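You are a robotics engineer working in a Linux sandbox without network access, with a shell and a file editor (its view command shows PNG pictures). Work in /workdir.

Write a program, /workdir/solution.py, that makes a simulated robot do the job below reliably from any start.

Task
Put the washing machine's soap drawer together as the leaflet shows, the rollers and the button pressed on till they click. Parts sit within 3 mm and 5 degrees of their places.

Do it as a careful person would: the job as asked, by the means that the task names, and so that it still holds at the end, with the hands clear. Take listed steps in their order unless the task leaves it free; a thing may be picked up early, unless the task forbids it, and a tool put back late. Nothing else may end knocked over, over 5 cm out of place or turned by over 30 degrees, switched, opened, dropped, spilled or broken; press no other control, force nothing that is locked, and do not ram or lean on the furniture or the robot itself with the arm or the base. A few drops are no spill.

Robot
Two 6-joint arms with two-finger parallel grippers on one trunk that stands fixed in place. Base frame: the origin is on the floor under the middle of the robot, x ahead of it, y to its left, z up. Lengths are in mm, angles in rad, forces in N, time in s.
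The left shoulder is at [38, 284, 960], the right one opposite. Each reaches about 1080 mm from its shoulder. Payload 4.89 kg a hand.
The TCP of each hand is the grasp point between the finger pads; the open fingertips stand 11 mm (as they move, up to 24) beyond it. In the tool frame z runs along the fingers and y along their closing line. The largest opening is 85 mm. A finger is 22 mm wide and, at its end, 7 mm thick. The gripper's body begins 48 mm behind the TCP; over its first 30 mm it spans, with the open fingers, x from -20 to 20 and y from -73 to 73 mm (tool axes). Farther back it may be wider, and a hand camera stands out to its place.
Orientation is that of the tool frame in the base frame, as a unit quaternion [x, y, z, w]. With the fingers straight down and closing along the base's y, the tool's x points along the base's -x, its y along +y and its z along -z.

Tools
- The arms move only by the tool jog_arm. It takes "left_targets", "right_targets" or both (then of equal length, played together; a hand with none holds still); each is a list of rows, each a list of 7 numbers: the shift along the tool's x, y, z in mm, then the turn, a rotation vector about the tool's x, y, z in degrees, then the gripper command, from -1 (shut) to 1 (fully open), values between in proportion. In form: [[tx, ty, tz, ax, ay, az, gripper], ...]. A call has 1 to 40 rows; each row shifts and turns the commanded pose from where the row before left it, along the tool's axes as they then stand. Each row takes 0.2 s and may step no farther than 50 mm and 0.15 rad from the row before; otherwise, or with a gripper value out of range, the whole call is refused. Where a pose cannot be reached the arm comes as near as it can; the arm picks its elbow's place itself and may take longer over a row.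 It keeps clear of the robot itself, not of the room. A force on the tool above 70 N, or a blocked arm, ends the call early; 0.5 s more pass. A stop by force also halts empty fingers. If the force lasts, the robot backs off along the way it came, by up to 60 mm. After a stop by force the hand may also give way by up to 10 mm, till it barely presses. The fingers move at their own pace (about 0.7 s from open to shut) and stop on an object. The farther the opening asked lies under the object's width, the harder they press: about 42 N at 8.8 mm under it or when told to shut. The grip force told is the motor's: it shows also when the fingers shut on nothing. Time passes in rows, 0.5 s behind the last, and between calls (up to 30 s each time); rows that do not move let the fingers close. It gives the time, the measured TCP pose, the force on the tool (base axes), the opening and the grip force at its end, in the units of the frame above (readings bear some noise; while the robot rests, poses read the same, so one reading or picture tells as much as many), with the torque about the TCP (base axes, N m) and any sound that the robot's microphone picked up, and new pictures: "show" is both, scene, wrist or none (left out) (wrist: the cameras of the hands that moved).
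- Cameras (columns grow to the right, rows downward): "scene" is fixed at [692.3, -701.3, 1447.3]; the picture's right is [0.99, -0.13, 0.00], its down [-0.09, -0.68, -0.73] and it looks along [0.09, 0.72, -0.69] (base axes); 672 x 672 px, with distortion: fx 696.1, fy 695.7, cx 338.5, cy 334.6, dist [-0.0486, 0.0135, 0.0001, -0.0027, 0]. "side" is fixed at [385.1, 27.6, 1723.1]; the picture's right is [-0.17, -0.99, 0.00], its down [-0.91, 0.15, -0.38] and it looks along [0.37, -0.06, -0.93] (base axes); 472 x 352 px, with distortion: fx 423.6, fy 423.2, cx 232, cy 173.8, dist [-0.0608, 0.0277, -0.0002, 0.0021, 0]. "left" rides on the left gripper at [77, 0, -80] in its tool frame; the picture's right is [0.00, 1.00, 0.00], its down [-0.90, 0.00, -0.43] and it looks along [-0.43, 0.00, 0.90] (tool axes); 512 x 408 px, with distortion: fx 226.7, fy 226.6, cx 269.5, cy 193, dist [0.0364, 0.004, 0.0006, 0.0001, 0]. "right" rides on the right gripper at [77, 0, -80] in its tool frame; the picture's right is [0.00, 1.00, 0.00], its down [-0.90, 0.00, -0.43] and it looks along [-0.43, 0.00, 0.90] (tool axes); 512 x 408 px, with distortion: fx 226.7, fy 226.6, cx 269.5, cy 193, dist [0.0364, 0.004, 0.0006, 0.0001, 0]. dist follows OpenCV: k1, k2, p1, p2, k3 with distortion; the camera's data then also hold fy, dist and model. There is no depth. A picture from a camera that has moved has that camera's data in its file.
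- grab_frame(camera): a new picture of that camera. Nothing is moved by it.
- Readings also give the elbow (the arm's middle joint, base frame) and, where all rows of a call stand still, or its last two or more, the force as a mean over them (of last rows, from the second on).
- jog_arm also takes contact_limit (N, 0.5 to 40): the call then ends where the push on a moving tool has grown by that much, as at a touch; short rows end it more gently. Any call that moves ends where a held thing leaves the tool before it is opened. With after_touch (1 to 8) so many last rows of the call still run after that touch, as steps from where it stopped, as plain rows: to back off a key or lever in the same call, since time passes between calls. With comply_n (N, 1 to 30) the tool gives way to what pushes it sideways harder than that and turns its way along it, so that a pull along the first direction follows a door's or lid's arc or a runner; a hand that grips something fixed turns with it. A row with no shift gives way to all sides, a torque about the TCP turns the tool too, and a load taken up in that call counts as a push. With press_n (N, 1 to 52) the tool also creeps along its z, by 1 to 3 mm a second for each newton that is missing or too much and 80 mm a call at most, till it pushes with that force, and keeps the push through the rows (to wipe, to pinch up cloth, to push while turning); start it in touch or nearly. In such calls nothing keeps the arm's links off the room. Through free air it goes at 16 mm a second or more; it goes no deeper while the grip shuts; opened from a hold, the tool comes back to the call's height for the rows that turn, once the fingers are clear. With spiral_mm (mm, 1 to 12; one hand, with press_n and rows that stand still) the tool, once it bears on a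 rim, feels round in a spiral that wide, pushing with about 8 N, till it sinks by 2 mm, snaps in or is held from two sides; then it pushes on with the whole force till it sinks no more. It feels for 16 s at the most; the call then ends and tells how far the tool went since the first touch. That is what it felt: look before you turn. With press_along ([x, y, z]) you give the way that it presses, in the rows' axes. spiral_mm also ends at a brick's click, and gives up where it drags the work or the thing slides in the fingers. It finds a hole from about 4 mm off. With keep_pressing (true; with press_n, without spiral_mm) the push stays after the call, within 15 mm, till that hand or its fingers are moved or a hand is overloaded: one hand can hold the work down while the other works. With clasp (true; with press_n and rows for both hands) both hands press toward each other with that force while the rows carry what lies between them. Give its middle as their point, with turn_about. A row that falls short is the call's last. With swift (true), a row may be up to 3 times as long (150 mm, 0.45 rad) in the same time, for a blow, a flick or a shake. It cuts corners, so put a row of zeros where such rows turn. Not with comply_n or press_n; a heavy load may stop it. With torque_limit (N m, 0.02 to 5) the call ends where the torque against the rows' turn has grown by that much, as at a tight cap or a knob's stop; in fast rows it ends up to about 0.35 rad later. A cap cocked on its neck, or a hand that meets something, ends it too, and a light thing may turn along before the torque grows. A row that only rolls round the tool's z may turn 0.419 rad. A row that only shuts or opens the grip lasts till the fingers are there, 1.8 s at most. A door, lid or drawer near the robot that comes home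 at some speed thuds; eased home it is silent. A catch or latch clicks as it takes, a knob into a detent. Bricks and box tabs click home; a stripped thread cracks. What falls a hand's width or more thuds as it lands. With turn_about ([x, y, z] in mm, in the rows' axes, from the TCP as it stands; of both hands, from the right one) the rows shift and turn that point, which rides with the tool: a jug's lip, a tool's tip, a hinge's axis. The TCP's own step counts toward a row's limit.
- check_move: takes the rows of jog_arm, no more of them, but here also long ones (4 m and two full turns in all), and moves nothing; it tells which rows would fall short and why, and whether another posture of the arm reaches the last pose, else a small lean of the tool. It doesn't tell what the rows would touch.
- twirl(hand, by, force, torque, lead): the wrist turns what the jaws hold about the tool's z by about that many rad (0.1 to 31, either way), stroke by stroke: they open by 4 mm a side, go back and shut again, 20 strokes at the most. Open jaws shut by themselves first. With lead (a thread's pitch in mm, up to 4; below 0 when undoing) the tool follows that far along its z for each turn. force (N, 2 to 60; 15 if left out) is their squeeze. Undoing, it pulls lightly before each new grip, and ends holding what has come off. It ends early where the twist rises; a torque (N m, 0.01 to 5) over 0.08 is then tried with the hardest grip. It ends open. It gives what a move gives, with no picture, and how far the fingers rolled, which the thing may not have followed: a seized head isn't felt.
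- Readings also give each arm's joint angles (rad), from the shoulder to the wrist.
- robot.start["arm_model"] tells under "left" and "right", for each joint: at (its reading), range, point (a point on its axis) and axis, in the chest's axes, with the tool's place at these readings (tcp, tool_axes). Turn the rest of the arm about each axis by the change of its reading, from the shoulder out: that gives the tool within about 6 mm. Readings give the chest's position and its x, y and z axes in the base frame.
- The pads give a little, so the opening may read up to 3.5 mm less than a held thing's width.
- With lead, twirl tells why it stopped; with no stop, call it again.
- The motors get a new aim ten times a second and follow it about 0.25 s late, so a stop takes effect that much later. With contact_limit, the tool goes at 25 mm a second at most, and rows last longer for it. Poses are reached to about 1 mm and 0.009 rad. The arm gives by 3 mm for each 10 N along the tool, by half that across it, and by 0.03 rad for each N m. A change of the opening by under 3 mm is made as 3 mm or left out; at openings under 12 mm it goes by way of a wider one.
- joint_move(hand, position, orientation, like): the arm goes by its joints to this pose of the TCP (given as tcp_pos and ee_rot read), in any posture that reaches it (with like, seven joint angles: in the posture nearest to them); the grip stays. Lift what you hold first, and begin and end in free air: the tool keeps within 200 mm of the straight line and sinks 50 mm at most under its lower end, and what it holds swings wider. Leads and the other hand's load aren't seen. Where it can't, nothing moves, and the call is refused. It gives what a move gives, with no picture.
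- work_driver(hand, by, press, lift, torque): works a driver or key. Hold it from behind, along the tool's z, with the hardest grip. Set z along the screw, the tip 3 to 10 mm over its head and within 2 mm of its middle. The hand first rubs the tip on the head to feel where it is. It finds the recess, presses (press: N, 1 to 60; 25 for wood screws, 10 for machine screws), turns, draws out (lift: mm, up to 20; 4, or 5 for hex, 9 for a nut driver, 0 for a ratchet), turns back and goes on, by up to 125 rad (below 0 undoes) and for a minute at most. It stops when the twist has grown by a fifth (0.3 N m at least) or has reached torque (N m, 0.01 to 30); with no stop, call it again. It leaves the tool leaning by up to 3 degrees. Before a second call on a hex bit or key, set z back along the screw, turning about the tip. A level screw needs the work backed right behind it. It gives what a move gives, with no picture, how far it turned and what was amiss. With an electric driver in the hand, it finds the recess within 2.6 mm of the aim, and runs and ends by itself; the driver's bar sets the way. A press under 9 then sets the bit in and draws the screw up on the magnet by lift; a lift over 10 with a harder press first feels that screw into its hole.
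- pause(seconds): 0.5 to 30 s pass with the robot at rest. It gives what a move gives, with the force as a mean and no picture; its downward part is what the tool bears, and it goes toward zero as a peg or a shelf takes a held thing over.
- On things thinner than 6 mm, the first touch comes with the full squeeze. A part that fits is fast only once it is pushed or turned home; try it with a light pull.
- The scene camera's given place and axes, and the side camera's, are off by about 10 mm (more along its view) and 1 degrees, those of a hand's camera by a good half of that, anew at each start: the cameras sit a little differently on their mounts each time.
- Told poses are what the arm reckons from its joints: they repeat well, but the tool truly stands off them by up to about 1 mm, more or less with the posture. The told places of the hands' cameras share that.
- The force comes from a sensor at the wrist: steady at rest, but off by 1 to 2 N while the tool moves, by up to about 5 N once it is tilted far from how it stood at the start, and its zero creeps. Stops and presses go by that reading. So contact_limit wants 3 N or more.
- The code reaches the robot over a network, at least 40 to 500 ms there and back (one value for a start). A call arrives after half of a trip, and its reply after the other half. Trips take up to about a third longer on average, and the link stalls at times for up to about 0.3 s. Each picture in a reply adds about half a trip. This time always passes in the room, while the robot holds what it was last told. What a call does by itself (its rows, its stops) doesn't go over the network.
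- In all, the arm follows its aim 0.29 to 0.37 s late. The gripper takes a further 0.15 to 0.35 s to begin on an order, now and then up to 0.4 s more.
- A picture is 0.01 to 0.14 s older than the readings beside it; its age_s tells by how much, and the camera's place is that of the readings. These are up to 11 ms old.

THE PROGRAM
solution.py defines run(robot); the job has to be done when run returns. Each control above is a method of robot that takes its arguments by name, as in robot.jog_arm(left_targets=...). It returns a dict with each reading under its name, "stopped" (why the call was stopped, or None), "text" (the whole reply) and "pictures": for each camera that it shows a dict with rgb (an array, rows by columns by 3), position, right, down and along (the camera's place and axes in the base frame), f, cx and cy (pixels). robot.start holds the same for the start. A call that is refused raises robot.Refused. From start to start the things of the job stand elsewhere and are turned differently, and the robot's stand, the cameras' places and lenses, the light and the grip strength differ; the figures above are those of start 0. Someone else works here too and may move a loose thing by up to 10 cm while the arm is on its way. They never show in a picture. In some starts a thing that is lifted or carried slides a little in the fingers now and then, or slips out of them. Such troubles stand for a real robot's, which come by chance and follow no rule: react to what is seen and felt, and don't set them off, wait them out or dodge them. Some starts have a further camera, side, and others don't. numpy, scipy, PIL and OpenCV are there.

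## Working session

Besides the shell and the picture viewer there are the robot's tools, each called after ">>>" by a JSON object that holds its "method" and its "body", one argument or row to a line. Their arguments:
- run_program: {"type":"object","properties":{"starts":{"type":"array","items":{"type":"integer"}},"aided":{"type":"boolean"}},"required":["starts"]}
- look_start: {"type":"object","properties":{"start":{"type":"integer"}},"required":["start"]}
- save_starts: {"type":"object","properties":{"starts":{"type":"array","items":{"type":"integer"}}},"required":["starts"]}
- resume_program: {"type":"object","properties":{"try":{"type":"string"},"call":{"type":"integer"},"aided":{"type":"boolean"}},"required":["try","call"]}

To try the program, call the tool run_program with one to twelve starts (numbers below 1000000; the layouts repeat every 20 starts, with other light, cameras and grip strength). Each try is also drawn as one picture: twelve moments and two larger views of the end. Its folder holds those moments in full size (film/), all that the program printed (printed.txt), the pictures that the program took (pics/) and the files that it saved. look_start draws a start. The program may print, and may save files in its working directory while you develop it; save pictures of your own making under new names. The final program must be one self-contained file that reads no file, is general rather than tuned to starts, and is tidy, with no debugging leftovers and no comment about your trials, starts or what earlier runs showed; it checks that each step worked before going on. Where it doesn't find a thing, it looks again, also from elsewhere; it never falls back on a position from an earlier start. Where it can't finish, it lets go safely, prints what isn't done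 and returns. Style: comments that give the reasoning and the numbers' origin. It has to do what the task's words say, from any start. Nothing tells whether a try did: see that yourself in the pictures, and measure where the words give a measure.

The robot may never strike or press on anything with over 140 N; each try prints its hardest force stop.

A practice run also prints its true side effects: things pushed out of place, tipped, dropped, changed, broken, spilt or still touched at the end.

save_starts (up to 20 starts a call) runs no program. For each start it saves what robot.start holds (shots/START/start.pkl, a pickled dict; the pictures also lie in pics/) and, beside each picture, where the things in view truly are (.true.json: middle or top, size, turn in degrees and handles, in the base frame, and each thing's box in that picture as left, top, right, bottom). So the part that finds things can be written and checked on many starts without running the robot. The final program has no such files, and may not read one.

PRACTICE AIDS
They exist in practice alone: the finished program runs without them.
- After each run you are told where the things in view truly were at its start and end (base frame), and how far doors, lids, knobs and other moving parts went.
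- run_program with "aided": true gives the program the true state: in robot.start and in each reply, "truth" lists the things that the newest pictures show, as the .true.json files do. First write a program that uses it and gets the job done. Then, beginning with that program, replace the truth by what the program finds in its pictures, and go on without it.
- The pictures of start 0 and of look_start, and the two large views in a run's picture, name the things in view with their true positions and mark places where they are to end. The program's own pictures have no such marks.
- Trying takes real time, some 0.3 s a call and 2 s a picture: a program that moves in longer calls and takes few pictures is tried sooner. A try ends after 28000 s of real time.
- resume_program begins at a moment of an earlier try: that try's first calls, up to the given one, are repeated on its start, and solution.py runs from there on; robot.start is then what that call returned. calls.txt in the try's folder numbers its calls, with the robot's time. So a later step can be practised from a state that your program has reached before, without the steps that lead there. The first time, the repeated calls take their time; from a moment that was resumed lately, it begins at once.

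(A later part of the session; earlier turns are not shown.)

View /workdir/v/a.png

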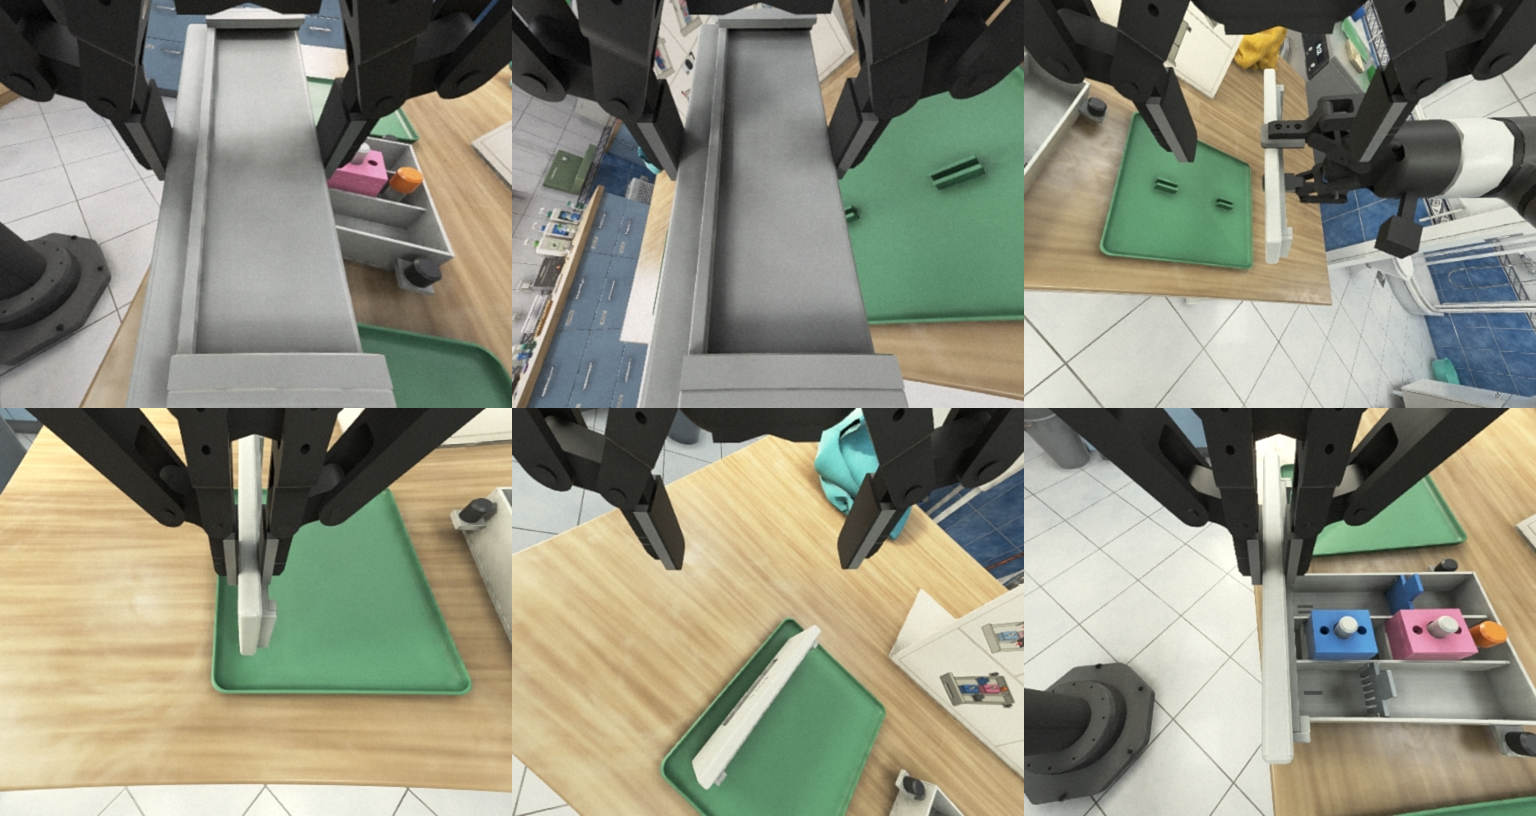

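```bash
cd /workdir && ls && wc -l src/*.py && cat final.py && cat mk.sh
```

```text
ORC.pkl
ba.py
body.py
chk.py
dbg.py
dev.py
dims.py
dr.py
dr2.py
ed.py
exp1.py
exp10.py
exp11.py
exp2.py
exp3.py
exp4.py
exp5.py
exp6.py
exp7.py
exp8.py
exp9.py
final.py
lay.py
lg.sh
lib0.py
mg.py
mk.sh
mont.py
ortho.py
p2.sh
pics
pv.py
rim.py
rp.py
rp6518.pkl
runs
shots
sol_029.py
solution.py
src
src_016
src_018
src_020
src_022
src_028
src_029
src_v1
start0
sv.py
t1.py
t10.py
t11.py
t12.py
t13.py
t14.py
t15.py
t16.py
t17.py
t18.py
t19.py
t2.py
t20.py
t21.py
t22.py
t23.py
t24.py
t25.py
t26.py
t27.py
t28.py
t29.py
t3.py
t30.py
t4.py
t5.py
t6.py
t7.py
t8.py
t9.py
tr.py
tt.py
v
var1.py
   194 src/a_geom.py
   149 src/b_parts.py
   181 src/c_vision.py
   203 src/d_search.py
   192 src/e_hand.py
   323 src/f_bench.py
   293 src/g_plan.py
   484 src/h_job.py
  2019 total
import ast,glob,collections,re
s=''.join(open(f).read() for f in sorted(glob.glob('/workdir/src/*.py')))
drop=set()
for n in ast.walk(ast.parse(s)):
    if isinstance(n,ast.Expr) and isinstance(n.value,ast.Call) and getattr(n.value.func,'id','')=='note': drop|=set(range(n.lineno,n.end_lineno+1))
s=''.join(l for i,l in enumerate(s.splitlines(True),1) if i not in drop)
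t=ast.parse(s);open('/workdir/solution.py','w').write(s)
print(len(s.splitlines()),'lines; longest',max(map(len,s.splitlines())),'note' in re.findall(r'\b\w+(?=\()',s))
for f in ast.walk(t):
    if isinstance(f,ast.FunctionDef):
        st={n.id for n in ast.walk(f) if isinstance(n,ast.Name) and isinstance(n.ctx,ast.Store)}|{a.arg for a in f.args.args}
        ld={n.id for n in ast.walk(f) if isinstance(n,ast.Name) and isinstance(n.ctx,ast.Load)}
        if st-ld-{'_','self'}: print('unused in',f.name,st-ld-{'_','self'})
loads={n.id for n in ast.walk(t) if isinstance(n,ast.Name) and isinstance(n.ctx,ast.Load)}|{n.attr for n in ast.walk(t) if isinstance(n,ast.Attribute) and isinstance(n.ctx,ast.Load)}
defs={n.name for n in ast.walk(t) if isinstance(n,(ast.FunctionDef,ast.ClassDef))}|{n.attr for n in ast.walk(t) if isinstance(n,ast.Attribute) and isinstance(n.ctx,ast.Store)}|{n.id for n in ast.walk(t) if isinstance(n,ast.Name) and isinstance(n.ctx,ast.Store)}
print('never read',defs-loads)
print([i for i,l in enumerate(s.splitlines(),1) if len(l)>125])
#!/bin/bash
cat /workdir/src/*.py "$@" > /workdir/solution.py
```

```bash
cd /workdir && cat src/a_geom.py src/h_job.py | head -700
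```

```text
"""Puts the washing machine's soap drawer together in the order of its leaflet.

The hand cameras sweep the bench and are calibrated on the drawer's shell; every thing is located
by fitting the edges of its model to the pictures. For each part the program chooses a hand and a
grasp that are in reach and clear of everything, looks again before it grips, sees how the part
sits in the fingers, and lowers it into its seat by feel. It then checks the part by camera and
presses it home with the fingertips where need be; the rollers and the button have to click.
A part that was moved or has fallen is looked for, set upright and taken again.
"""

import collections
import itertools
import math

import cv2
import numpy as np
from scipy.optimize import least_squares
from scipy.spatial import ConvexHull
from scipy.spatial.transform import Rotation

# ---------------------------------------------------------------------------
# Poses are 4 x 4 matrices; lengths are in mm and angles in degrees.
# ---------------------------------------------------------------------------

UP = np.array([0.0, 0.0, 1.0])


def shift(x=0.0, y=0.0, z=0.0):
    pose = np.eye(4)
    pose[:3, 3] = x, y, z
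    return pose


def turn(x=0.0, y=0.0, z=0.0):
    """A turn by the rotation vector (x, y, z)."""
    pose = np.eye(4)
    pose[:3, :3] = Rotation.from_rotvec([x, y, z], degrees=True).as_matrix()
    return pose


def inv(pose):
    return np.linalg.inv(pose)


def apply(pose, points):
    return np.asarray(points, float) @ pose[:3, :3].T + pose[:3, 3]


def rotvec(matrix):
    return Rotation.from_matrix(matrix[:3, :3]).as_rotvec(degrees=True)


def yaw_of(pose):
    return math.degrees(math.atan2(pose[1, 0] - pose[0, 1], pose[0, 0] + pose[1, 1]))


def tilt_of(pose):
    return math.degrees(math.acos(np.clip(pose[2, 2], -1, 1)))


def nudged(pose, step, pivot):
    """The pose turned by step[3:] about the pivot and shifted by step[:3], in outer axes."""
    return shift(*(pivot + step[:3])) @ turn(*step[3:]) @ shift(*-pivot) @ pose


def step_between(start, end, point):
    """The step for nudged() that takes start to end; the pivot is this point of the body."""
    return np.r_[apply(end, point) - apply(start, point), rotvec(end @ inv(start))]


def unit(vectors):
    vectors = np.asarray(vectors, float)
    return vectors / np.maximum(np.linalg.norm(vectors, axis=-1, keepdims=True), 1e-9)


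# ---------------------------------------------------------------------------
# Shapes: unions of convex solids, with points sampled along their edges
# ---------------------------------------------------------------------------

def box(xs, ys, zs):
    return np.array(list(itertools.product(xs, ys, zs)), float)


def ring(radius, z, x=0.0, y=0.0, count=32):
    angles = np.arange(count) * 2 * np.pi / count
    return np.c_[x + radius * np.cos(angles), y + radius * np.sin(angles), np.full(count, z)]


def lathe(*profile, x=0.0, y=0.0, count=32):
    """An upright round solid through these (radius, height) pairs."""
    return np.vstack([ring(radius, z, x, y, count) for radius, z in profile])


def rounded(xs, ys, zs, radius):
    """A box with rounded edges."""
    angles = np.radians(np.arange(-78.75, 90, 22.5))
    ball = apply(turn(z=11.25), lathe(*zip(np.cos(angles), np.sin(angles)), count=16))
    core = box(*[(low + radius, high - radius) for low, high in (xs, ys, zs)])
    return (core[:, None] + ball * radius / ball.max(0)).reshape(-1, 3)


def rectangle(xs, ys, z):
    return np.array([[xs[0], ys[0], z], [xs[1], ys[0], z], [xs[1], ys[1], z], [xs[0], ys[1], z]], float)


def mirrored(*solids, axis=1):
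    """The solids together with their mirror images."""
    return list(solids) + [solid * np.where(np.arange(3) == axis, -1, 1) for solid in solids]


def along(start, end, spacing):
    count = max(1, round(np.linalg.norm(end - start) / spacing))
    return start + (np.arange(count)[:, None] + 0.5) / count * (end - start)


class Shape:
    """Convex solids, each given by its corners, and flat marks (holes, labels) as closed outlines."""

    def __init__(self, solids, marks=(), spacing=2.5, sharp_foot=True):
        hulls = [ConvexHull(corners) for corners in solids]
        self.planes = [np.unique(hull.equations.round(5), axis=0) for hull in hulls]
        self.corners = np.vstack(solids)
        self.middle = (self.corners.min(0) + self.corners.max(0)) / 2
        self.radius = np.linalg.norm(self.corners - self.middle, axis=1).max()
        edges, skin = [], []
        for hull in hulls:
            for facet, neighbours in enumerate(hull.neighbors):
                corners, normal = hull.points[hull.simplices[facet]], hull.equations[facet, :3]
                skin += self._cover(corners, normal, 2 * spacing)
                for opposite, other in enumerate(neighbours):
                    other_normal = hull.equations[other, :3]
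                    if other > facet and normal @ other_normal < 0.9999:
                        start, end = np.delete(corners, opposite, 0)
                        edges += [(point, unit(end - start), normal, other_normal)
                                  for point in along(start, end, spacing)]
        # Where solids join there is no edge to see: a real one has air on three sides.
        edges = np.array(edges)
        point, first, second = edges[:, 0], edges[:, 2], edges[:, 3]
        out, across = unit(first + second), unit(first - second)
        for side in (out, out + 0.3 * across, out - 0.3 * across, across + 0.05 * out, -across + 0.05 * out):
            edges[self.depth(point + 0.3 * side) > -0.001] = np.nan
        edges = list(edges[np.isfinite(edges).all((1, 2)) & (sharp_foot | (edges[:, 0, 2] > 0.1))])
        for outline, normal in marks:
            for start, end in zip(outline, np.roll(outline, -1, 0)):
                edges += [(point, unit(end - start), normal, normal) for point in along(start, end, spacing)]
        self.points, self.tangents, self.first, self.second = np.array(edges, float).transpose(1, 0, 2)
        bend = (self.first * self.second).sum(1)
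        self.is_mark = bend > 0.9999
        self.is_smooth = (bend > 0.85) & ~self.is_mark  # facets of a round face show only in outline
        skin = np.array(skin)
        skin = skin[self.depth(skin[:, 0] + 0.3 * skin[:, 1]) < 0]
        self.skin, self.skin_normals = skin[:, 0], skin[:, 1]

    @staticmethod
    def _cover(corners, normal, spacing):
        """Points spread evenly over a triangle (by a low-discrepancy sequence), with its normal."""
        sides = corners[1:] - corners[0]
        count = max(1, round(np.linalg.norm(np.cross(*sides)) / 2 / spacing ** 2))
        shares = (0.33 + np.arange(count)[:, None] * [0.7549, 0.5698]) % 1
        shares = np.where(shares.sum(1, keepdims=True) > 1, 1 - shares, shares)
        return [(corners[0] + share @ sides, normal) for share in shares]

    def depth(self, points):
        """How deep each point lies in the shape; below zero, about how far off it is."""
        return np.max([-(points @ planes[:, :3].T + planes[:, 3]).max(1) for planes in self.planes], 0)

    def hides(self, eye, points, grow=-0.15):
        """Which lines of sight pass through the shape, made fatter by grow."""
        hidden = np.zeros(len(points), bool)
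        for planes in self.planes:
            at_eye = planes[:, :3] @ eye + planes[:, 3] - grow
            slope = (points - eye) @ planes[:, :3].T
            crossing = -at_eye / np.where(np.abs(slope) < 1e-9, 1e-9, slope)
            enters = np.where(slope <= -1e-9, crossing, 0).max(1)
            leaves = np.where(slope > -1e-9, crossing, 1).min(1)
            hidden |= np.maximum(enters, 0) < np.minimum(leaves, 1)
        return hidden

    def edges_seen(self, eye):
        """Indices of the edge points that show from this place in the shape's own frame."""
        sight = unit(eye - self.points)
        first, second = (sight * self.first).sum(1), (sight * self.second).sum(1)
        facing = np.where(self.is_smooth, first * second < 0, np.maximum(first, second) > 0.03)
        chosen = np.flatnonzero(facing & (np.abs((sight * self.tangents).sum(1)) < 0.97))
        return chosen[~self.hides(eye, self.points[chosen])]

    def skin_seen(self, eye):
        chosen = np.flatnonzero((unit(eye - self.skin) * self.skin_normals).sum(1) > 0.2)
        return self.skin[chosen[~self.hides(eye, self.skin[chosen])]]


def lowest(shape, pose):
    return apply(pose, shape.corners)[:, 2].min()


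# ---------------------------------------------------------------------------
# The job
# ---------------------------------------------------------------------------

ATTEMPTS = 9  # for each part; one that has fallen on its head takes up to four moves
HARDEST_PUSH = 57.0  # N: push fits take 45 at most, and the robot stops by itself at 70
# Millimetres aside for one try after another that ends on a rim; the tightest fits leave under 1 mm of play.
OFFSETS = ((0, 0), (0, 0), (1, 0), (-1, 0), (0, 1), (0, -1), (1.2, 1.2), (-1.2, -1.2), (1.2, -1.2), (-1.2, 1.2))


class Load:
    """A thing in a hand. held is its pose in the tool frame, origin the pose that it was taken from."""

    def __init__(self, thing, plan):
        self.thing, self.hand, self.width = thing, plan.hand, plan.width
        self.origin = thing.pose @ plan.turn
        # Shutting pads centre and square the thing, but leave it where it is within their plane.
        missed = step_between(np.eye(4), inv(self.hand.tool) @ self.origin @ plan.grasp, np.zeros(3))
        self.held = self.taken = nudged(inv(plan.grasp), missed * [1, 0, 1, 0, 1, 0], np.zeros(3))

    @property
    def pose(self):
        return self.hand.tool @ self.held

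    @property
    def corners(self):
        return apply(self.held, self.thing.shape.corners)

    @property
    def is_held(self):
        """The pads give by up to 3.5 mm; on nothing they shut further."""
        return max(self.width - 4.5, 1.5) < self.hand.width < self.width + 1.5

    @property
    def overlap(self):
        """How far the pads reach over the faces that they press on."""
        x, y, z = apply(self.held, self.thing.shape.points).T
        return (tip_of(self.width) - z)[(np.abs(x) < 11) & (np.abs(np.abs(y) - self.width / 2) < 1.5)].max(initial=0)

    def check(self):
        if not self.is_held:
            raise Trouble("it is not in the fingers")

    def tool_for(self, pose):
        return pose @ inv(self.held)

    def look(self, *poses, **options):
        """Takes a picture like Hand.look, and finds in it how the thing sits in the fingers now."""
        view = self.hand.look(*poses, **options)
        self.check()
        pads = np.array([0, 0, tip_of(self.width) - 4])
        down = unit(-view.tool[2, :3] * [1, 0, 1])
        axes = view.tool[:3, :3] @ np.c_[np.cross(Y, down), Y, down]

        def fit_from(slide, pitch, sigma):
            # Between flat pads a thing can only slide in their plane and pitch about the closing line.
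            guess = view.tool @ nudged(self.taken, np.r_[slide * down, 0, pitch, 0], pads)
            pose = Fit(self.thing.shape, guess, [view], sigma, axes=axes).pose
            return closeness(self.thing.shape, pose, view), inv(view.tool) @ pose

        score, held = fit_from(0, 0, (0.4, 0.4, 0.5, 0.3, 0.3, 0.3))
        if score < 0.88:
            # Freer fits score up to 0.1 better by chance alone; after a real slide they gain twice that.
            better, slid = max((fit_from(slide, pitch, (1, 0.4, 2, 0.4, 3, 0.4))
                                for slide in (-4, 0, 4, 8) for pitch in range(-12, 13, 6)), key=lambda fit: fit[0])
            note("   other", better - score, step_between(self.taken, slid, apply(inv(self.taken), pads)))
            if better > score + 0.12:
                note("SLID")
                score, held = better, slid
                self.taken = slid
        note("held", score, step_between(self.taken, held, apply(inv(self.taken), pads)), view.width)
        self.held = held
        view.in_the_way.append((self.thing.shape, view.tool @ self.held, 0.5))
        return view


class Job(Bench):

    def __init__(self, robot):
        super().__init__(robot)
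        self.load = None

    def take(self, thing, plan):
        """Looks at the thing from close by, twice, and shuts the fingers on it."""
        hand, grasp = plan.hand, plan.turn @ plan.grasp
        self.use(hand)
        hand.opening = OPEN
        # The pads come down within their own plane, from where the open hand is clear of everything.
        goal = thing.pose @ grasp
        upward = UP - goal[2, 1] * goal[:3, 1]
        upward /= upward[2]
        rise = apply(thing.pose, thing.shape.corners)[:, 2].max() + 30 - goal[2, 3]
        while clearance(shift(*rise * upward) @ goal, OPEN, self.obstacles(thing), hand.table) < 5:
            rise += 5
        above = shift(*rise * upward)
        if thing.astray:  # it has just been seen from eight places, which tells more than these two would
            hand.move(*self.travel(hand, hand.within_reach(above @ goal)))
        else:
            far = hand.viewing(apply(goal, [0, 0, tip_of(plan.width)]), goal, hand.table + 125, slant=14)
            views = [hand.look(*self.travel(hand, far))]
            self.confirm(thing, views)
            views.append(hand.look(*self.travel(hand, hand.within_reach(above @ thing.pose @ grasp))))
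            self.confirm(thing, views)
        goal, hand.opening = thing.pose @ grasp, plan.width + 2 * GAP
        hand.move(above @ goal, rest=3)
        if hand.move(goal, speed=25, contact_limit=5) and hand.tool[2, 3] > goal[2, 3] + 2:
            note("met", step_between(goal, hand.tool, np.zeros(3)), hand.force)
            beyond = box((-11, 11), (hand.width / 2, hand.width / 2 + 7), tip_of(hand.width) + np.array([0, 20]))
            self.snags.append((thing.pose[:3, 3], Shape(mirrored(beyond)), hand.tool))
            raise Trouble("the fingers met something")
        hand.grip(plan.width - 10)  # from 8.8 mm under the width on, the fingers press their hardest
        note("gripped", hand.width, hand.force, step_between(goal, hand.tool, np.zeros(3)))
        self.load = Load(thing, plan)
        self.load.check()
        thing.astray = True
        return self.load

    def confirm(self, thing, views):
        """Refines the thing's pose, provided that the newest picture shows it where it was.

        A poor picture doesn't count against a search from four sides that has just found it there.
        """
        newest = self.fit(thing, thing.pose, views[-1:])
        note("confirm", newest.merit, newest.quality, newest.count, newest.pose)
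        moved = np.linalg.norm((newest.pose - thing.pose)[:2, 3])
        if (newest.merit + newest.quality) / 2 > 0.42 and (len(views) == 1 or moved < 2.5):
            self.set_pose(thing, self.fit(thing, newest.pose, views).pose if len(views) > 1 else newest.pose)
        elif not thing.stayed:
< truncated lines 324-371 >
    def draw_shell_nearer(self):
        """Slides the shell 4 cm toward the robot if its far end is hard to reach.

        That is so where the pins take fingers pitched by over 16 degrees, or the panel a stretched arm.
        """
        panel = self.parts[-1]
        note("reach", [plan_press(self, part)[0].cost for part in self.parts if part.clicks])
        if (max(plan_press(self, part)[0].cost for part in self.parts if part.clicks) < 2.3
                and (panel.pose is None or plan_move(self, panel, panel.pose, panel.home).cost < AWKWARD)):
            return
        others = self.obstacles(self.shell)

        def room(pose):
            return min([8] + [-shape.depth(apply(inv(other) @ pose, SHELL.points)).max() for shape, other in others])

        for _ in range(2):
            goal = max((shift(-40, y) @ self.shell.pose for y in (0, 10, -10)), key=room)
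            plan = plan_move(self, self.shell, self.shell.pose, goal)
            note("draw", room(goal), goal, plan.cost)
            if not plan.hand or room(goal) < 2:
                return
            load = None
            try:
                load = self.take(self.shell, plan)
                load.hand.move(load.tool_for(goal), speed=25, contact_limit=15)
            except Trouble as trouble:
                print("shell: %s" % trouble)
            self.free_hands()
            self.find_shell(plan.hand)
            if load:
                return

    def stand_up(self, panel):
        """Passes a panel that lies flat from one hand to the other, which sets it on its foot on a tray."""
        first, second, meeting = plan_hand_over(self, panel)
        giver, taker = first.hand, second.hand
        solids, openings = self.obstacles(panel), (second.width + 2 * GAP, second.width)

        def effort(spot):
            return (best_turn(taker, panel, spot, second.grasp, openings, solids)[0]
                    + plan_move(self, panel, spot, panel.home, panel.spare).cost)

        on_trays = [spot for spot in free_spots(self, panel) if spot[2, 3] > self.shell.pose[2, 3] + FLOOR / 2]
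        spot = min(on_trays, key=effort, default=None)
        if spot is None or effort(spot) == math.inf:
            raise Trouble("there is no room to stand it up")
        note("===== hand over", giver.name, second.cost, first.grasp, second.grasp, meeting, spot)
        load = self.take(panel, first)
        self.lift(load)
        load.look(*self.travel(giver, load.tool_for(meeting), load.corners))
        leaving, short = taker, second.grasp @ shift(z=-55)
        try:
            taker.opening = OPEN
            view = taker.look(load.pose @ short @ shift(z=-60), load.pose @ short)
            fit = Fit(PANEL, load.pose, [view], (3, 3, 3, 2, 2, 2), (8, 5, 3, 2), [(hand_shape(giver.width), giver.tool)])
            note("meet", fit.quality, fit.count, step_between(load.pose, fit.pose, PANEL.middle))
            panel.pose, taker.opening = fit.pose, openings[0]
            taker.move(panel.pose @ short, rest=3)
            if fit.quality < 0.5 or taker.move(panel.pose @ second.grasp, speed=25, contact_limit=5):
                raise Trouble("the second hand did not get to it")
            taker.grip(second.width - 10)
            note("taken", taker.width, taker.force)
            load = Load(panel, second)
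            load.check()
            self.load, load.origin, leaving = load, spot, giver
        finally:
            leaving.grip(OPEN)
            leaving.move(leaving.aim @ shift(z=-70), speed=80)
            self.park(leaving)
        self.set_down(load, spot)

    def share_out(self, part):
        """Of two like parts that are still loose, gives each seat the one that is easier to bring there."""
        def effort(which):
            return min(plan_move(self, which, which.pose, which.home).cost, 2 * AWKWARD)

        for twin in self.parts:
            if twin is not part and part.is_like(twin) and twin.pose is not None and not twin.fitted and not part.astray:
                before = effort(part) + effort(twin)
                part.pose, twin.pose = twin.pose, part.pose
                if effort(part) + effort(twin) >= before:
                    part.pose, twin.pose = twin.pose, part.pose

    def line_up(self, load, seat):
        """Brings the part over its seat and looks from two heights. Returns whether the shell is there."""
        part, hand = load.thing, load.hand

        def over(height):
            return hand.within_reach(load.tool_for(shift(z=height) @ part.host.pose @ seat))

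        high = max(part.entry + 15, hand.table + CLEAR - part.home[2, 3])
        if not self.refit_shell([load.look(*self.travel(hand, over(high), load.corners))]):
            return False
        view = load.look(over(part.entry + 5), speed=25, contact_limit=6)
        if hand.reply["stopped"]:
            view = load.look(shift(z=10) @ hand.aim, speed=40)
        if not self.refit_shell([view]):
            return False
        if part.host is not self.shell:
            # An insert has about a millimetre of play in its pocket.
            others = self.solids(part.host, part)
            fit = Fit(part.host.shape, part.host.pose, [view], (1, 1, 0.3, 0.1, 0.1, 1.5), (3, 2), others)
            note("host", fit.quality, fit.count, inv(self.shell.pose) @ fit.pose)
            if fit.quality > 0.5:
                self.set_pose(part.host, fit.pose)
        return True

    def lower(self, load, goal, short):
        """Lowers the part toward the goal and pushes it in. Returns whether it got past the rims."""
        part, hand = load.thing, load.hand

        def height():
            return load.pose[2, 3] - goal[2, 3]

        hand.move(load.tool_for(shift(z=max(height(), part.entry + 4)) @ goal), speed=25, rest=3)
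        idle, clicks = hand.force, hand.clicks
        touched = hand.move(load.tool_for(shift(z=short or -2) @ goal), speed=15, contact_limit=6)
        note("lowered", touched, inv(goal) @ load.pose, hand.force - idle, hand.reply["stopped"])
        load.check()
        if height() > part.guided:
            hand.push(idle, part.probe, lambda: height() < part.guided)
        if height() > max(part.guided, short + 1) and not self.is_wedged(hand, idle):
            note("on a rim", inv(goal) @ load.pose)
            hand.rise(part.entry + 5 - height(), speed=40)
            return False
        if touched or not short:
            hand.push(idle, part.firm, lambda: height() < (short or -1.5) or hand.clicks > clicks)
        note("pushed", inv(goal) @ load.pose)
        part.clicked = hand.clicks > clicks
        return True

    def is_wedged(self, hand, idle):
        """Whether the held part sticks in the shell. If so, the shell's weight (3 N) is felt on a slight lift."""
        hand.relax()
        hand.move(shift(z=3.5) @ hand.aim, speed=20, rest=3)
        wedged = hand.force[2] - idle[2] < -1.9
        note("wedged?", hand.force - idle)
        if wedged:
            hand.move(shift(z=-3.5) @ hand.aim, speed=20, rest=1)
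        return wedged

    def place(self, load):
        """Puts the held part into its seat, a little to one side or another if it comes down on a rim."""
        part, hand = load.thing, load.hand
        for offset in OFFSETS:
            like, short = self.turn_for(load, part.home, part.spare)
            if not self.line_up(load, part.seat @ like):
                self.find_shell(hand)
            elif self.lower(load, shift(*offset) @ part.home @ like, short):
                self.let_go()
                part.fitted = True
                return
        raise Trouble("it does not go in")

    def inspect(self, part, hand):
        """Looks at a fitted part from two sides. Returns how far it stands above its seat."""
        self.use(hand)
        hand.opening = OPEN
        middle = apply(part.home, part.shape.middle)
        views = [hand.look(*self.travel(hand, hand.viewing(middle, hand.aim, hand.table + 130, slant=slant)))
                 for slant in (32, 5)]
        if not self.refit_shell(views):
            self.find_shell(hand)
            raise Trouble("the shell was moved")
        height = part.pose[2, 3] - part.home[2, 3]
        fit = max((Fit(part.shape, shift(z=z) @ part.home, views, (2, 2, 4, 3, 3, 3), (6, 3, 2), self.solids(part))
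                   for z in sorted({0, round(max(height, 0)), *range(5, part.entry, 5)})),
                  key=lambda fit: fit.quality - 0.003 * abs(fit.pose[2, 3] - part.home[2, 3]))
        colour = colour_match(part.shape, part.colour, fit.pose, views, self.solids(part))
        note("inspect", fit.quality, colour, fit.count, step_between(part.home, fit.pose, part.shape.middle))
        # Glare can wash out the colour, so the colour only settles what the edges leave in doubt.
        if fit.quality < (0.45 if colour > 0.3 else 0.7) or not part.is_in_line(fit.pose):
            part.fitted = False
            raise Trouble("it is not on its seat")
        part.pose = fit.pose
        return step_between(part.home, fit.pose, part.shape.middle)[2]

    def touch(self, hand, goal):
        """Sets the fingertips down on something that is about at the goal. Returns the idle force."""
        hand.move(shift(z=hand.aim[2, 3] - goal[2, 3]) @ goal, rest=3)
        idle = hand.force
        if not hand.move(shift(z=-7) @ goal, speed=17, contact_limit=4):
            raise Trouble("the fingertips found nothing to press on")
        note("touch", hand.name, goal, hand.tool[2, 3] - goal[2, 3])
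        return idle

    def press(self, part):
        """Presses the part home from above with the fingertips. Returns the hand and the height that it felt."""
        plan, hold = plan_press(self, part)
        hand = plan.hand
        if not hand:
            raise Trouble("it can't be reached")
        self.use(hand)
        hand.opening = 0
        view = hand.look(*self.travel(hand, shift(z=max(part.entry + 10, 30)) @ part.home @ plan.turn @ plan.grasp))
        if not self.refit_shell([view]):
            self.find_shell(hand)
            raise Trouble("the shell was moved")
        if hold:
            wall = self.shell.pose @ hold.grasp
            hold.hand.opening = 0
            hold.hand.move(*self.travel(hold.hand, shift(z=30) @ wall))
            idle_on_wall = self.touch(hold.hand, wall)
        goal, clicks = part.home @ plan.turn @ plan.grasp, hand.clicks
        idle = self.touch(hand, goal)
        if hold:  # only now, as a stop at a touch takes the load off both arms
            hold.hand.push(idle_on_wall, 7, lambda: hold.hand.tool[2, 3] < wall[2, 3] - 3)

        def height():
            return hand.tool[2, 3] - goal[2, 3]

        if part.clicks:
            hand.push(idle, HARDEST_PUSH, lambda: height() < -3 or hand.clicks > clicks)
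            part.clicked = hand.clicks > clicks or hand.force[2] - idle[2] > HARDEST_PUSH and height() < 0.8
        else:
            hand.push(idle, HARDEST_PUSH, lambda: height() < 0.6)
            hand.push(idle, min(hand.force[2] - idle[2] + 8, HARDEST_PUSH), lambda: height() < -2)
        felt = height()
        note("pressed", felt, hand.force - idle, hand.clicks - clicks)
        hand.relax()
        hand.rise(40)
        return hand, felt

    def see_home(self, part, hand):
        """Checks a part that has been put in, and presses on it if it stands high or has not clicked."""
        height = self.inspect(part, hand)
        if height > 1.8 or part.clicks and not part.clicked:
            hand, felt = self.press(part)
            height = self.inspect(part, hand)
            # The touch gauges the height better than the camera does.
            if felt > 2 or height > 3.5 or part.clicks and not part.clicked:
                raise Trouble("it is not home")

    def fit_in(self, part):
        """Puts the part in and sees it home. After trouble it looks how things stand and goes on from there."""
        hand, part.done = self.nearest_hand(part.home[:3, 3]), False
        for attempt in range(ATTEMPTS):
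            try:
                self.free_hands()
                if not part.fitted and (attempt or part.pose is None):
                    if not self.look_for(part):
                        print("%s: it was not found" % part.name)
                        break
                    part.fitted = part.is_in_line(part.pose)
                if part.shape is PANEL and tilt_of(part.pose) > 45:
                    self.stand_up(part)
                    continue
                if not part.fitted:
                    self.share_out(part)
                    plan, stopover = plan_way(self, part)
                    note("=====", part.name, plan.hand.name, plan.cost, plan.grasp, stopover)
                    hand, load = plan.hand, self.take(part, plan)
                    self.lift(load)
                    if stopover is not None:
                        self.set_down(load, stopover @ self.turn_for(load, shift(z=3) @ stopover)[0])
                        continue
                    self.place(load)
                self.see_home(part, hand)
                part.done = True
                return
            except Trouble as trouble:
                print("%s: %s" % (part.name, trouble))
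                note("TROUBLE", part.name, trouble)
        raise Trouble("gave up on the " + part.name)

    def look_over(self):
        """Looks at the whole drawer once more. A part that no longer shows on its seat is seen to again."""
        views = self.look_at(apply(self.shell.pose, SHELL.middle), 160)
        if not self.refit_shell(views):
            self.find_shell(views[0].hand)
        # The covers hide the inserts and the tubes, and can only lie right if those do.
        for part in self.parts:
            if part.shape not in (INSERT, TUBE):
                fit = Fit(part.shape, part.home, views, (2, 2, 3, 3, 3, 3), (4, 3, 2), self.solids(part))
                note("over", part.name, fit.quality, fit.count, step_between(part.home, fit.pose, part.shape.middle))
                if fit.quality < 0.45 or fit.pose[2, 3] > part.home[2, 3] + 4 or not part.is_in_line(fit.pose):
                    self.fit_in(part)

    def assemble(self):
        self.survey()
        self.draw_shell_nearer()
        for part in self.parts:
            self.fit_in(part)
        self.look_over()

    def withdraw(self):
        """Ends with empty hands, well clear of the bench."""
        for _ in range(3):
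            try:
                self.free_hands()
                for hand in self.hands:
                    self.park(hand)
                return
            except Trouble as trouble:
                print(trouble)


def run(robot):
    job = Job(robot)
    try:
        job.assemble()
    except Trouble as trouble:
        print("Stopped: %s." % trouble)
    job.withdraw()
    missing = [part.name for part in job.parts if not part.done]
    print("Not done: %s." % ", ".join(missing) if missing else "The soap drawer is put together.")
```

```bash
cd /workdir && sed -n 126,182p src/h_job.py; cat src/g_plan.py
```

```text
        moved = np.linalg.norm((newest.pose - thing.pose)[:2, 3])
        if (newest.merit + newest.quality) / 2 > 0.42 and (len(views) == 1 or moved < 2.5):
            self.set_pose(thing, self.fit(thing, newest.pose, views).pose if len(views) > 1 else newest.pose)
        elif not thing.stayed:
            raise Trouble("it is not where it was")

    def lift(self, load):
        """Straight up, slowly at first, then a look at how the part is held. One that is nearly lost goes back."""
        hand, overlap = load.hand, load.overlap
        height = hand.table + CLEAR - lowest(load.thing.shape, load.pose)
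        hand.rise(20, speed=50)
        load.look(hand.within_reach(shift(z=height - 20) @ hand.aim))
        note("overlap", overlap, load.overlap)
        if load.overlap < min(9, overlap - 3.5):
            raise Trouble("it has slid to the fingertips")

    def let_go(self):
        load, self.load = self.load, None
        load.hand.relax()
        load.thing.pose = load.pose
        load.hand.grip(max(load.width, load.hand.width) + 2 * GAP)
        load.hand.rise(45)

    def set_down(self, load, pose):
        """Lowers the load to the pose till it bears, and lets it go."""
        hand, goal = load.hand, load.tool_for(pose)
        if np.linalg.norm(hand.aim[:3, 3] - goal[:3, 3]) > 4:
            load.look(*self.travel(hand, shift(z=25) @ goal, load.corners))
            hand.move(shift(z=22) @ load.tool_for(pose), speed=40)
            hand.move(shift(z=-2) @ load.tool_for(pose), speed=15, contact_limit=4)
        load.thing.astray = not load.is_held or tilt_of(pose) > 5 or lowest(load.thing.shape, pose) > hand.table + 8
        self.let_go()

    def turn_for(self, load, pose, spare=0):
        """Which way round to put the load in this pose, as it is held now, and how far above it to let go."""
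        _, like, short = best_turn(load.hand, load.thing, pose, inv(load.held), (load.width + 2 * GAP, load.width),
                                   self.obstacles(load.thing), spare, margin=0)
        note("seat", _, short)
        if like is None:
            raise Trouble("it can't be put there as it is held")
        return like, short

    def free_hands(self):
        """After trouble: puts back what hangs in a hand, lets go of what stands, and takes the hands straight up."""
        load = self.load
        if load and load.is_held and load.thing is not self.shell and not load.thing.is_in_line(load.pose):
            self.set_down(load, load.origin)
        elif load:
            self.let_go()
        for hand in self.hands:
            if hand.aim[2, 3] < hand.table + CLEAR + 30:
                hand.rise(hand.table + CLEAR + 35 - hand.aim[2, 3])

    def draw_shell_nearer(self):
        """Slides the shell 4 cm toward the robot if its far end is hard to reach.

        That is so where the pins take fingers pitched by over 16 degrees, or the panel a stretched arm.

# ---------------------------------------------------------------------------
# Choosing how to hold and how to press
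# ---------------------------------------------------------------------------

GAP = 6.0      # room on either side of a part while the fingers come down or leave
AWKWARD = 5.0  # a plan costs about 1 with upright fingers, and this much with them pitched by 25 degrees
STEEPEST_LEAN = 62.0  # beyond it the wrist comes down on the bench
LEAFLET = 900.0       # its foot is no nearer than this
SLACK = shift(z=1.5)  # to take a fallen part, the fingertips may come down on what it lies on


def clearance(tool, width, solids, table):
    """The least room (mm) between the gripper with its camera, and the bench with the solids on it."""
    shape = hand_shape(width)
    points = apply(tool, np.vstack([shape.points, shape.skin, ARM.points, ARM.skin]))
    room = points[:, 2].min() - table
    for shape, pose in solids:
        corners = apply(pose, shape.corners)
        near = points[((points > corners.min(0) - 8) & (points < corners.max(0) + 8)).all(1)]
        if len(near):
            room = min(room, -shape.depth(apply(inv(pose), near)).max())
    return room


def facings(thing, point, closing):
    """Poses at a point of the thing with the fingers down, for each way round that makes a difference."""
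    return [posed(point, math.degrees(math.atan2(-sign * closing[0], sign * closing[1])))
            for sign in ((1,) if thing.fold > 1 else (1, -1))]


def grasps(thing):
    """(cost, tool pose in the thing's frame, width): deep and upright ones cost least.

    The fingers may pitch about their closing line, which takes the wrist nearer to the shoulder.
    """
    for point, closing, width in thing.pinches:
        for facing, pitch in itertools.product(facings(thing, point, closing), range(-40, 41, 8)):
            for depth in (13, 10, 7.5, 5.5, 4):
                # The lower corner of a pitched fingertip goes that deep below the pinch point.
                beyond = (depth - 11 * abs(math.sin(math.radians(pitch)))) / math.cos(math.radians(pitch))
                if beyond > -1:
                    yield (abs(pitch) / 12 + 10 / (beyond + 4),
                           facing @ turn(y=pitch) @ shift(z=beyond - tip_of(width)), width)


def all_round_grasps(part):
    """Grasps like those above, but from every side and across any two opposite faces."""
    shape, axes = part.shape, np.eye(3)
    spans = {(int(closing[1]), width, closing @ point) for point, closing, width in part.pinches}
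    spans |= {(k, round(np.ptp(shape.corners[:, k])), shape.middle[k]) for k in range(part.fold == ROUND, 3)}
    for (k, width, middle), pitch in itertools.product(sorted(spans), range(0, 360, 15)):
        faces = [shape.points[np.abs(shape.points[:, k] - middle - side * width / 2) < 0.4] for side in (-1, 1)]
        if width + 2 * GAP > OPEN or not all(map(len, faces)):
            continue
        # Turning the part by a half changes the fingers' places too, except across its top and foot.
        for sign in (1,) if k < 2 and part.fold > 1 else (1, -1):
            tool = shift(*middle * axes[k])
            tool[:3, :3] = np.c_[axes[k - 1], sign * axes[k], sign * np.cross(axes[k - 1], axes[k])]
            tool = tool @ turn(y=pitch)
            local = [apply(inv(tool), face) for face in faces]
            asides = np.linspace(local[0][:, 0].min() - 6, local[0][:, 0].max() + 6, 5)
            for aside, depth in itertools.product(asides, (12, 7, 3, 1.5)):
                # The pads reach that deep over both faces; it counts how far in from their own edges they bear.
                first = max(face[np.abs(face[:, 0] - aside) < 8, 2].min(initial=1000) for face in local)
                inset = min(np.minimum(11 - np.abs(face[:, 0] - aside), first + depth - face[:, 2]).max()
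                            for face in local)
                grasp = tool @ shift(aside, 0, first + depth - tip_of(width))
                if first < 1000 and clearance(grasp, width + 2 * GAP, [(shape, np.eye(4))], -1000) > 2:
                    yield 20 / inset + 2 * abs(aside - asides[2]) / np.ptp(asides), grasp, width


def touches(thing, spots):
    """(cost, tool pose in the thing's frame) with the shut fingertips, or their lower edge, on a spot."""
    for point, closing in spots:
        for facing, pitch in itertools.product(facings(thing, point, closing), range(-32, 33, 8)):
            yield abs(pitch) / 8, facing @ turn(y=pitch) @ shift(x=11 * np.sign(pitch), z=-tip_of(0))


def pose_cost(hand, tool, margin):
    """Infinite out of reach, and high with a stretched arm, a wound-up or low wrist, or the camera far ahead."""
    lean = 180 - tilt_of(tool)
    if lean > STEEPEST_LEAN:
        return math.inf
    stretch, roll, joints = hand.posture(shift(z=30) @ tool)
    if stretch > LONGEST_STRETCH - 0.006 * margin or abs(roll) > WIDEST_ROLL - 5 * margin:
        return math.inf

    def ahead(point, radius):
        # The leaflet stands close behind the things and slopes away by over 0.6 mm for each mm of height.
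        return point[0] + radius - 0.6 * (point[2] - radius - hand.table)

    for joint in np.array(joints[1:4]) - 30 * UP:
        if joint[2] < hand.table + 130 or ahead(joint, 60) > max(tool[0, 3] + 25, LEAFLET):
            return math.inf
    return (25 * max(stretch - 0.93, 0) + (roll / 120) ** 2 + max(lean - 41, 0) / 8
            + max(ahead(apply(tool, CAMERA), 25) - tool[0, 3] - 25, 0) / 12)


def best_turn(hand, thing, pose, grasp, openings, solids, spare=0, margin=1):
    """The cheapest of the thing's like poses for this grasp: (cost, turn, how far above it to let go).

    With margin 1 there is a millimetre to spare all round, with 0 the hand may just brush past.
    """
    options = sorted((pose_cost(hand, pose @ like @ grasp, margin) + short / 4, k, short)
                     for k, like in enumerate(thing.turns) for short in {0, min(2.5, spare), spare / 2, spare})
    best = (math.inf, None, 0)
    for cost, k, short in options:
        if cost >= best[0]:
            break
        tool = shift(z=short) @ pose @ thing.turns[k] @ grasp
        room = math.inf
        for opening in openings:
            if room > 1.5 * margin - 0.5:
                room = min(room, clearance(tool, opening, solids, hand.table))
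        cost += max(4 / max(room, 0.1) - 1, 0)
        if room > 1.5 * margin - 0.5 and cost < best[0]:
            best = (cost, thing.turns[k], short)
    return best


Plan = collections.namedtuple("Plan", "cost hand turn grasp width", defaults=(math.inf, None, None, None, 0))


def plan_move(bench, thing, start, goal, spare=0, margin=1):
    """The cheapest way to take the thing that is in reach and clear of everything at both ends."""
    solids = bench.obstacles(thing)
    best = Plan()
    for cost, grasp, width in sorted(grasps(thing), key=lambda option: option[0]):
        for hand in bench.hands:
            if cost < best.cost:
                openings = (width + 2 * GAP, width)
                pick_cost, like, _ = best_turn(hand, thing, start, grasp, openings, solids, 0, margin)
                if cost + pick_cost < best.cost:
                    total = cost + pick_cost + best_turn(hand, thing, goal, grasp, openings, solids, spare, margin)[0]
                    if total < best.cost:
                        best = Plan(total, hand, like, grasp, width)
    return best


def free_spots(bench, part, tilt=0):
    """Poses with that tilt on a tray or beside it, 2 cm clear of other things, the easiest to reach first.

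    A tilted part points to the left or right, which is where the hands can lean farthest.
    """
    spots = []
    yaws, spins = ((90, 270), (0, 90)) if tilt % 180 else (range(0, 360 // part.fold, 90), (0,))
    for (shape, pose), yaw, spin in itertools.product(bench.trays, yaws, spins[:1 + (part.fold < ROUND)]):
        rest = turn(z=yaw) @ turn(y=tilt) @ turn(z=spin) @ shift(*-part.shape.middle)
        size, half = shape.corners.max(0), np.abs(apply(rest, part.shape.corners)).max(0)
        xs, ys = (np.unique(np.linspace(-1, 1, 4) * max(room - 25, 0)) for room in (size - half)[:2])
        places = [(x, y, FLOOR) for x in xs for y in ys if min((size - half)[:2]) > 9]
        places += [(x, side * (size[1] + half[1] + 45), 0) for x in xs for side in (-1, 1) if part.astray]
        others = bench.solids() + bench.holders + [other for other in bench.trays if other[0] is not shape]
        for x, y, z in places if half[2] < 40 else ():  # the panel would topple off its end
            spot = pose @ shift(x, y, z - lowest(part.shape, rest)) @ rest
            if all(other.depth(apply(inv(place) @ spot, part.shape.points)).max() < -20 for other, place in others):
                spots.append(spot)
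    return sorted(spots, key=lambda spot: max(np.linalg.norm(spot[:3, 3] - hand.base) for hand in bench.hands))


def plan_stopover(bench, part, margin):
    """The best way to the seat by way of a free spot: (cost of the harder leg, first leg, spot)."""
    best = (math.inf, Plan(), None)
    for spot in free_spots(bench, part)[:8]:
        plan = plan_move(bench, part, part.pose, spot, 0, margin)
        if plan.cost < best[0] - 0.5:
            cost = max(plan.cost, plan_move(bench, part, spot, part.home, part.spare, margin).cost)
            best = min(best, (cost, plan, spot), key=lambda option: option[0])
    return best


def plan_picks(bench, part, margin):
    """All ways to take a part however it lies, the cheapest first."""
    solids, picks = bench.obstacles(part), []
    for (cost, grasp, width), hand in itertools.product(all_round_grasps(part), bench.hands):
        more, like, _ = best_turn(hand, part, SLACK @ part.pose, grasp, (width + 2 * GAP, width), solids, 0, margin)
        if like is not None:
            picks.append(Plan(cost + more, hand, like, grasp, width))
    note("picks", len(picks))
    return sorted(picks, key=lambda plan: plan.cost)


def plan_rescue(bench, part, margin):
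    """For a part that lies over or in a tight place: the move that brings it to a free spot, as upright as can be.

    Leaning first one way and then the other, a hand turns it by about 100 degrees in one move.
    """
    solids, picks = bench.obstacles(part), plan_picks(bench, part, margin)
    for tilt in [*range(0, part.rocks + 1, 15), 90, 180] if picks else ():
        best, spots = (Plan(), None), free_spots(bench, part, tilt)
        for plan, spot in itertools.product(picks, spots[::len(spots) // 16 + 1]):
            if plan.cost < best[0].cost - 0.5:
                openings = (plan.width + 2 * GAP, plan.width)
                cost = plan.cost + best_turn(plan.hand, part, SLACK @ spot, plan.grasp, openings, solids, 0, margin)[0]
                if cost < best[0].cost:
                    best = plan._replace(cost=cost), spot
        if best[0].hand:
            return best
    return Plan(), None


def plan_way(bench, part):
    """The plan for the part's next move, and the spot where that ends if it is not yet the seat.

    A part that one hand can hardly both take and put in is passed on by way of a tray.
    """
    for margin in (1, 0):
        if tilt_of(part.pose) < 15:
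            direct = plan_move(bench, part, part.pose, part.home, part.spare, margin)
            if direct.cost > AWKWARD:
                cost, plan, spot = plan_stopover(bench, part, margin)
                if cost + 1.5 < direct.cost:
                    return plan, spot
            if direct.hand:
                return direct, None
        if part.astray or not margin:
            plan, spot = plan_rescue(bench, part, margin)
            if plan.hand:
                return plan, spot
    raise Trouble("it can't be reached")


def plan_touch(bench, thing, pose, spots, hands):
    """The cheapest way to set fingertips on one of the spots of the thing in this pose."""
    solids = bench.obstacles(thing)
    best = Plan()
    for cost, touch in sorted(touches(thing, spots), key=lambda option: option[0]):
        for hand in hands:
            if cost < best.cost:
                more, like, _ = best_turn(hand, thing, pose, touch, [0], solids)
                if cost + more < best.cost:
                    best = Plan(cost + more, hand, like, touch)
    return best


def arms_apart(*hands_and_tools):
    """The least distance between the two arms' middle lines and cameras at these tool poses."""
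    lines = []
    for hand, tool in hands_and_tools:
        joints = hand.posture(tool)[2] + [apply(tool, CAMERA)]
        lines.append(np.vstack([along(start, end, 20) for start, end in zip(joints, joints[1:])]))
    return np.linalg.norm(lines[0][:, None] - lines[1], axis=2).min()


def plan_press(bench, part):
    """Plans for the hand that presses on the part and, if need be, for one that holds the shell down.

    The rollers' pins stand outside the shell's foot, so a push of over 25 N on them would tip it.
    The other hand then rests on the opposite wall.
    """
    side = part.seat[1, 3] if part.host is bench.shell else 0
    if abs(side) < 78:
        return plan_touch(bench, part, part.home, part.presses, bench.hands), None
    best, least = (Plan(), None), math.inf
    for presser, holder in itertools.permutations(bench.hands):
        press = plan_touch(bench, part, part.home, part.presses, [presser])
        for x, closing in itertools.product((-70, 0, 70), (X, Y)) if press.hand else ():
            hold = plan_touch(bench, bench.shell, bench.shell.pose, [((x, -np.sign(side) * 76.5, 40), closing)], [holder])
            if hold.hand:
                # The arms' links are up to 120 mm thick.
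                apart = arms_apart((presser, part.home @ press.turn @ press.grasp),
                                   (holder, bench.shell.pose @ hold.grasp))
                cost = press.cost + hold.cost + max(220 - apart, 0) / 20
                if apart > 140 and cost < least:
                    best, least = (press, hold), cost
    return best


def plan_hand_over(bench, panel):
    """For a panel that lies flat: the plans of a first and a second hand, and the pose in which it is passed on.

    Lying so, it can only be taken across its top and foot, and so not be set on its foot. The first
    hand therefore holds it up aslant over a tray, where the second takes it by its top.
    """
    point, closing, width = panel.pinches[0]
    tops = [shift(y=aside) @ facing @ shift(z=7.5 - tip_of(width))
            for facing in facings(panel, point, closing) for aside in (0, 60, -60)]
    meetings = [shift(pose[0, 3] - 40, pose[1, 3], TABLE + 190) @ turn(z=yaw) @ turn(y=tilt) @ shift(*-PANEL.middle)
                for (_, pose), yaw, tilt in itertools.product(bench.trays, range(0, 360, 30), (-42, 42))]
    options = []
    for first, meeting in itertools.product(plan_picks(bench, panel, 1)[:60], meetings):
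        other = next(hand for hand in bench.hands if hand is not first.hand)
        cost = first.cost + pose_cost(first.hand, meeting @ first.grasp, 1)
        if cost < math.inf and meeting[1, 2] * other.side > 0.5:  # each hand comes and goes on its own side
            options += [(first, Plan(cost + pose_cost(other, meeting @ top, 1), other, np.eye(4), top, width), meeting)
                        for top in tops]
    for first, second, meeting in sorted(options, key=lambda option: option[1].cost):
        if (second.cost < math.inf
                and clearance(second.grasp, OPEN, [(hand_shape(OPEN), first.grasp), (ARM, first.grasp)], -1000) > 7
                and arms_apart(*((plan.hand, meeting @ plan.grasp) for plan in (first, second))) > 130):
            return first, second, meeting
    raise Trouble("it can't be reached")
```

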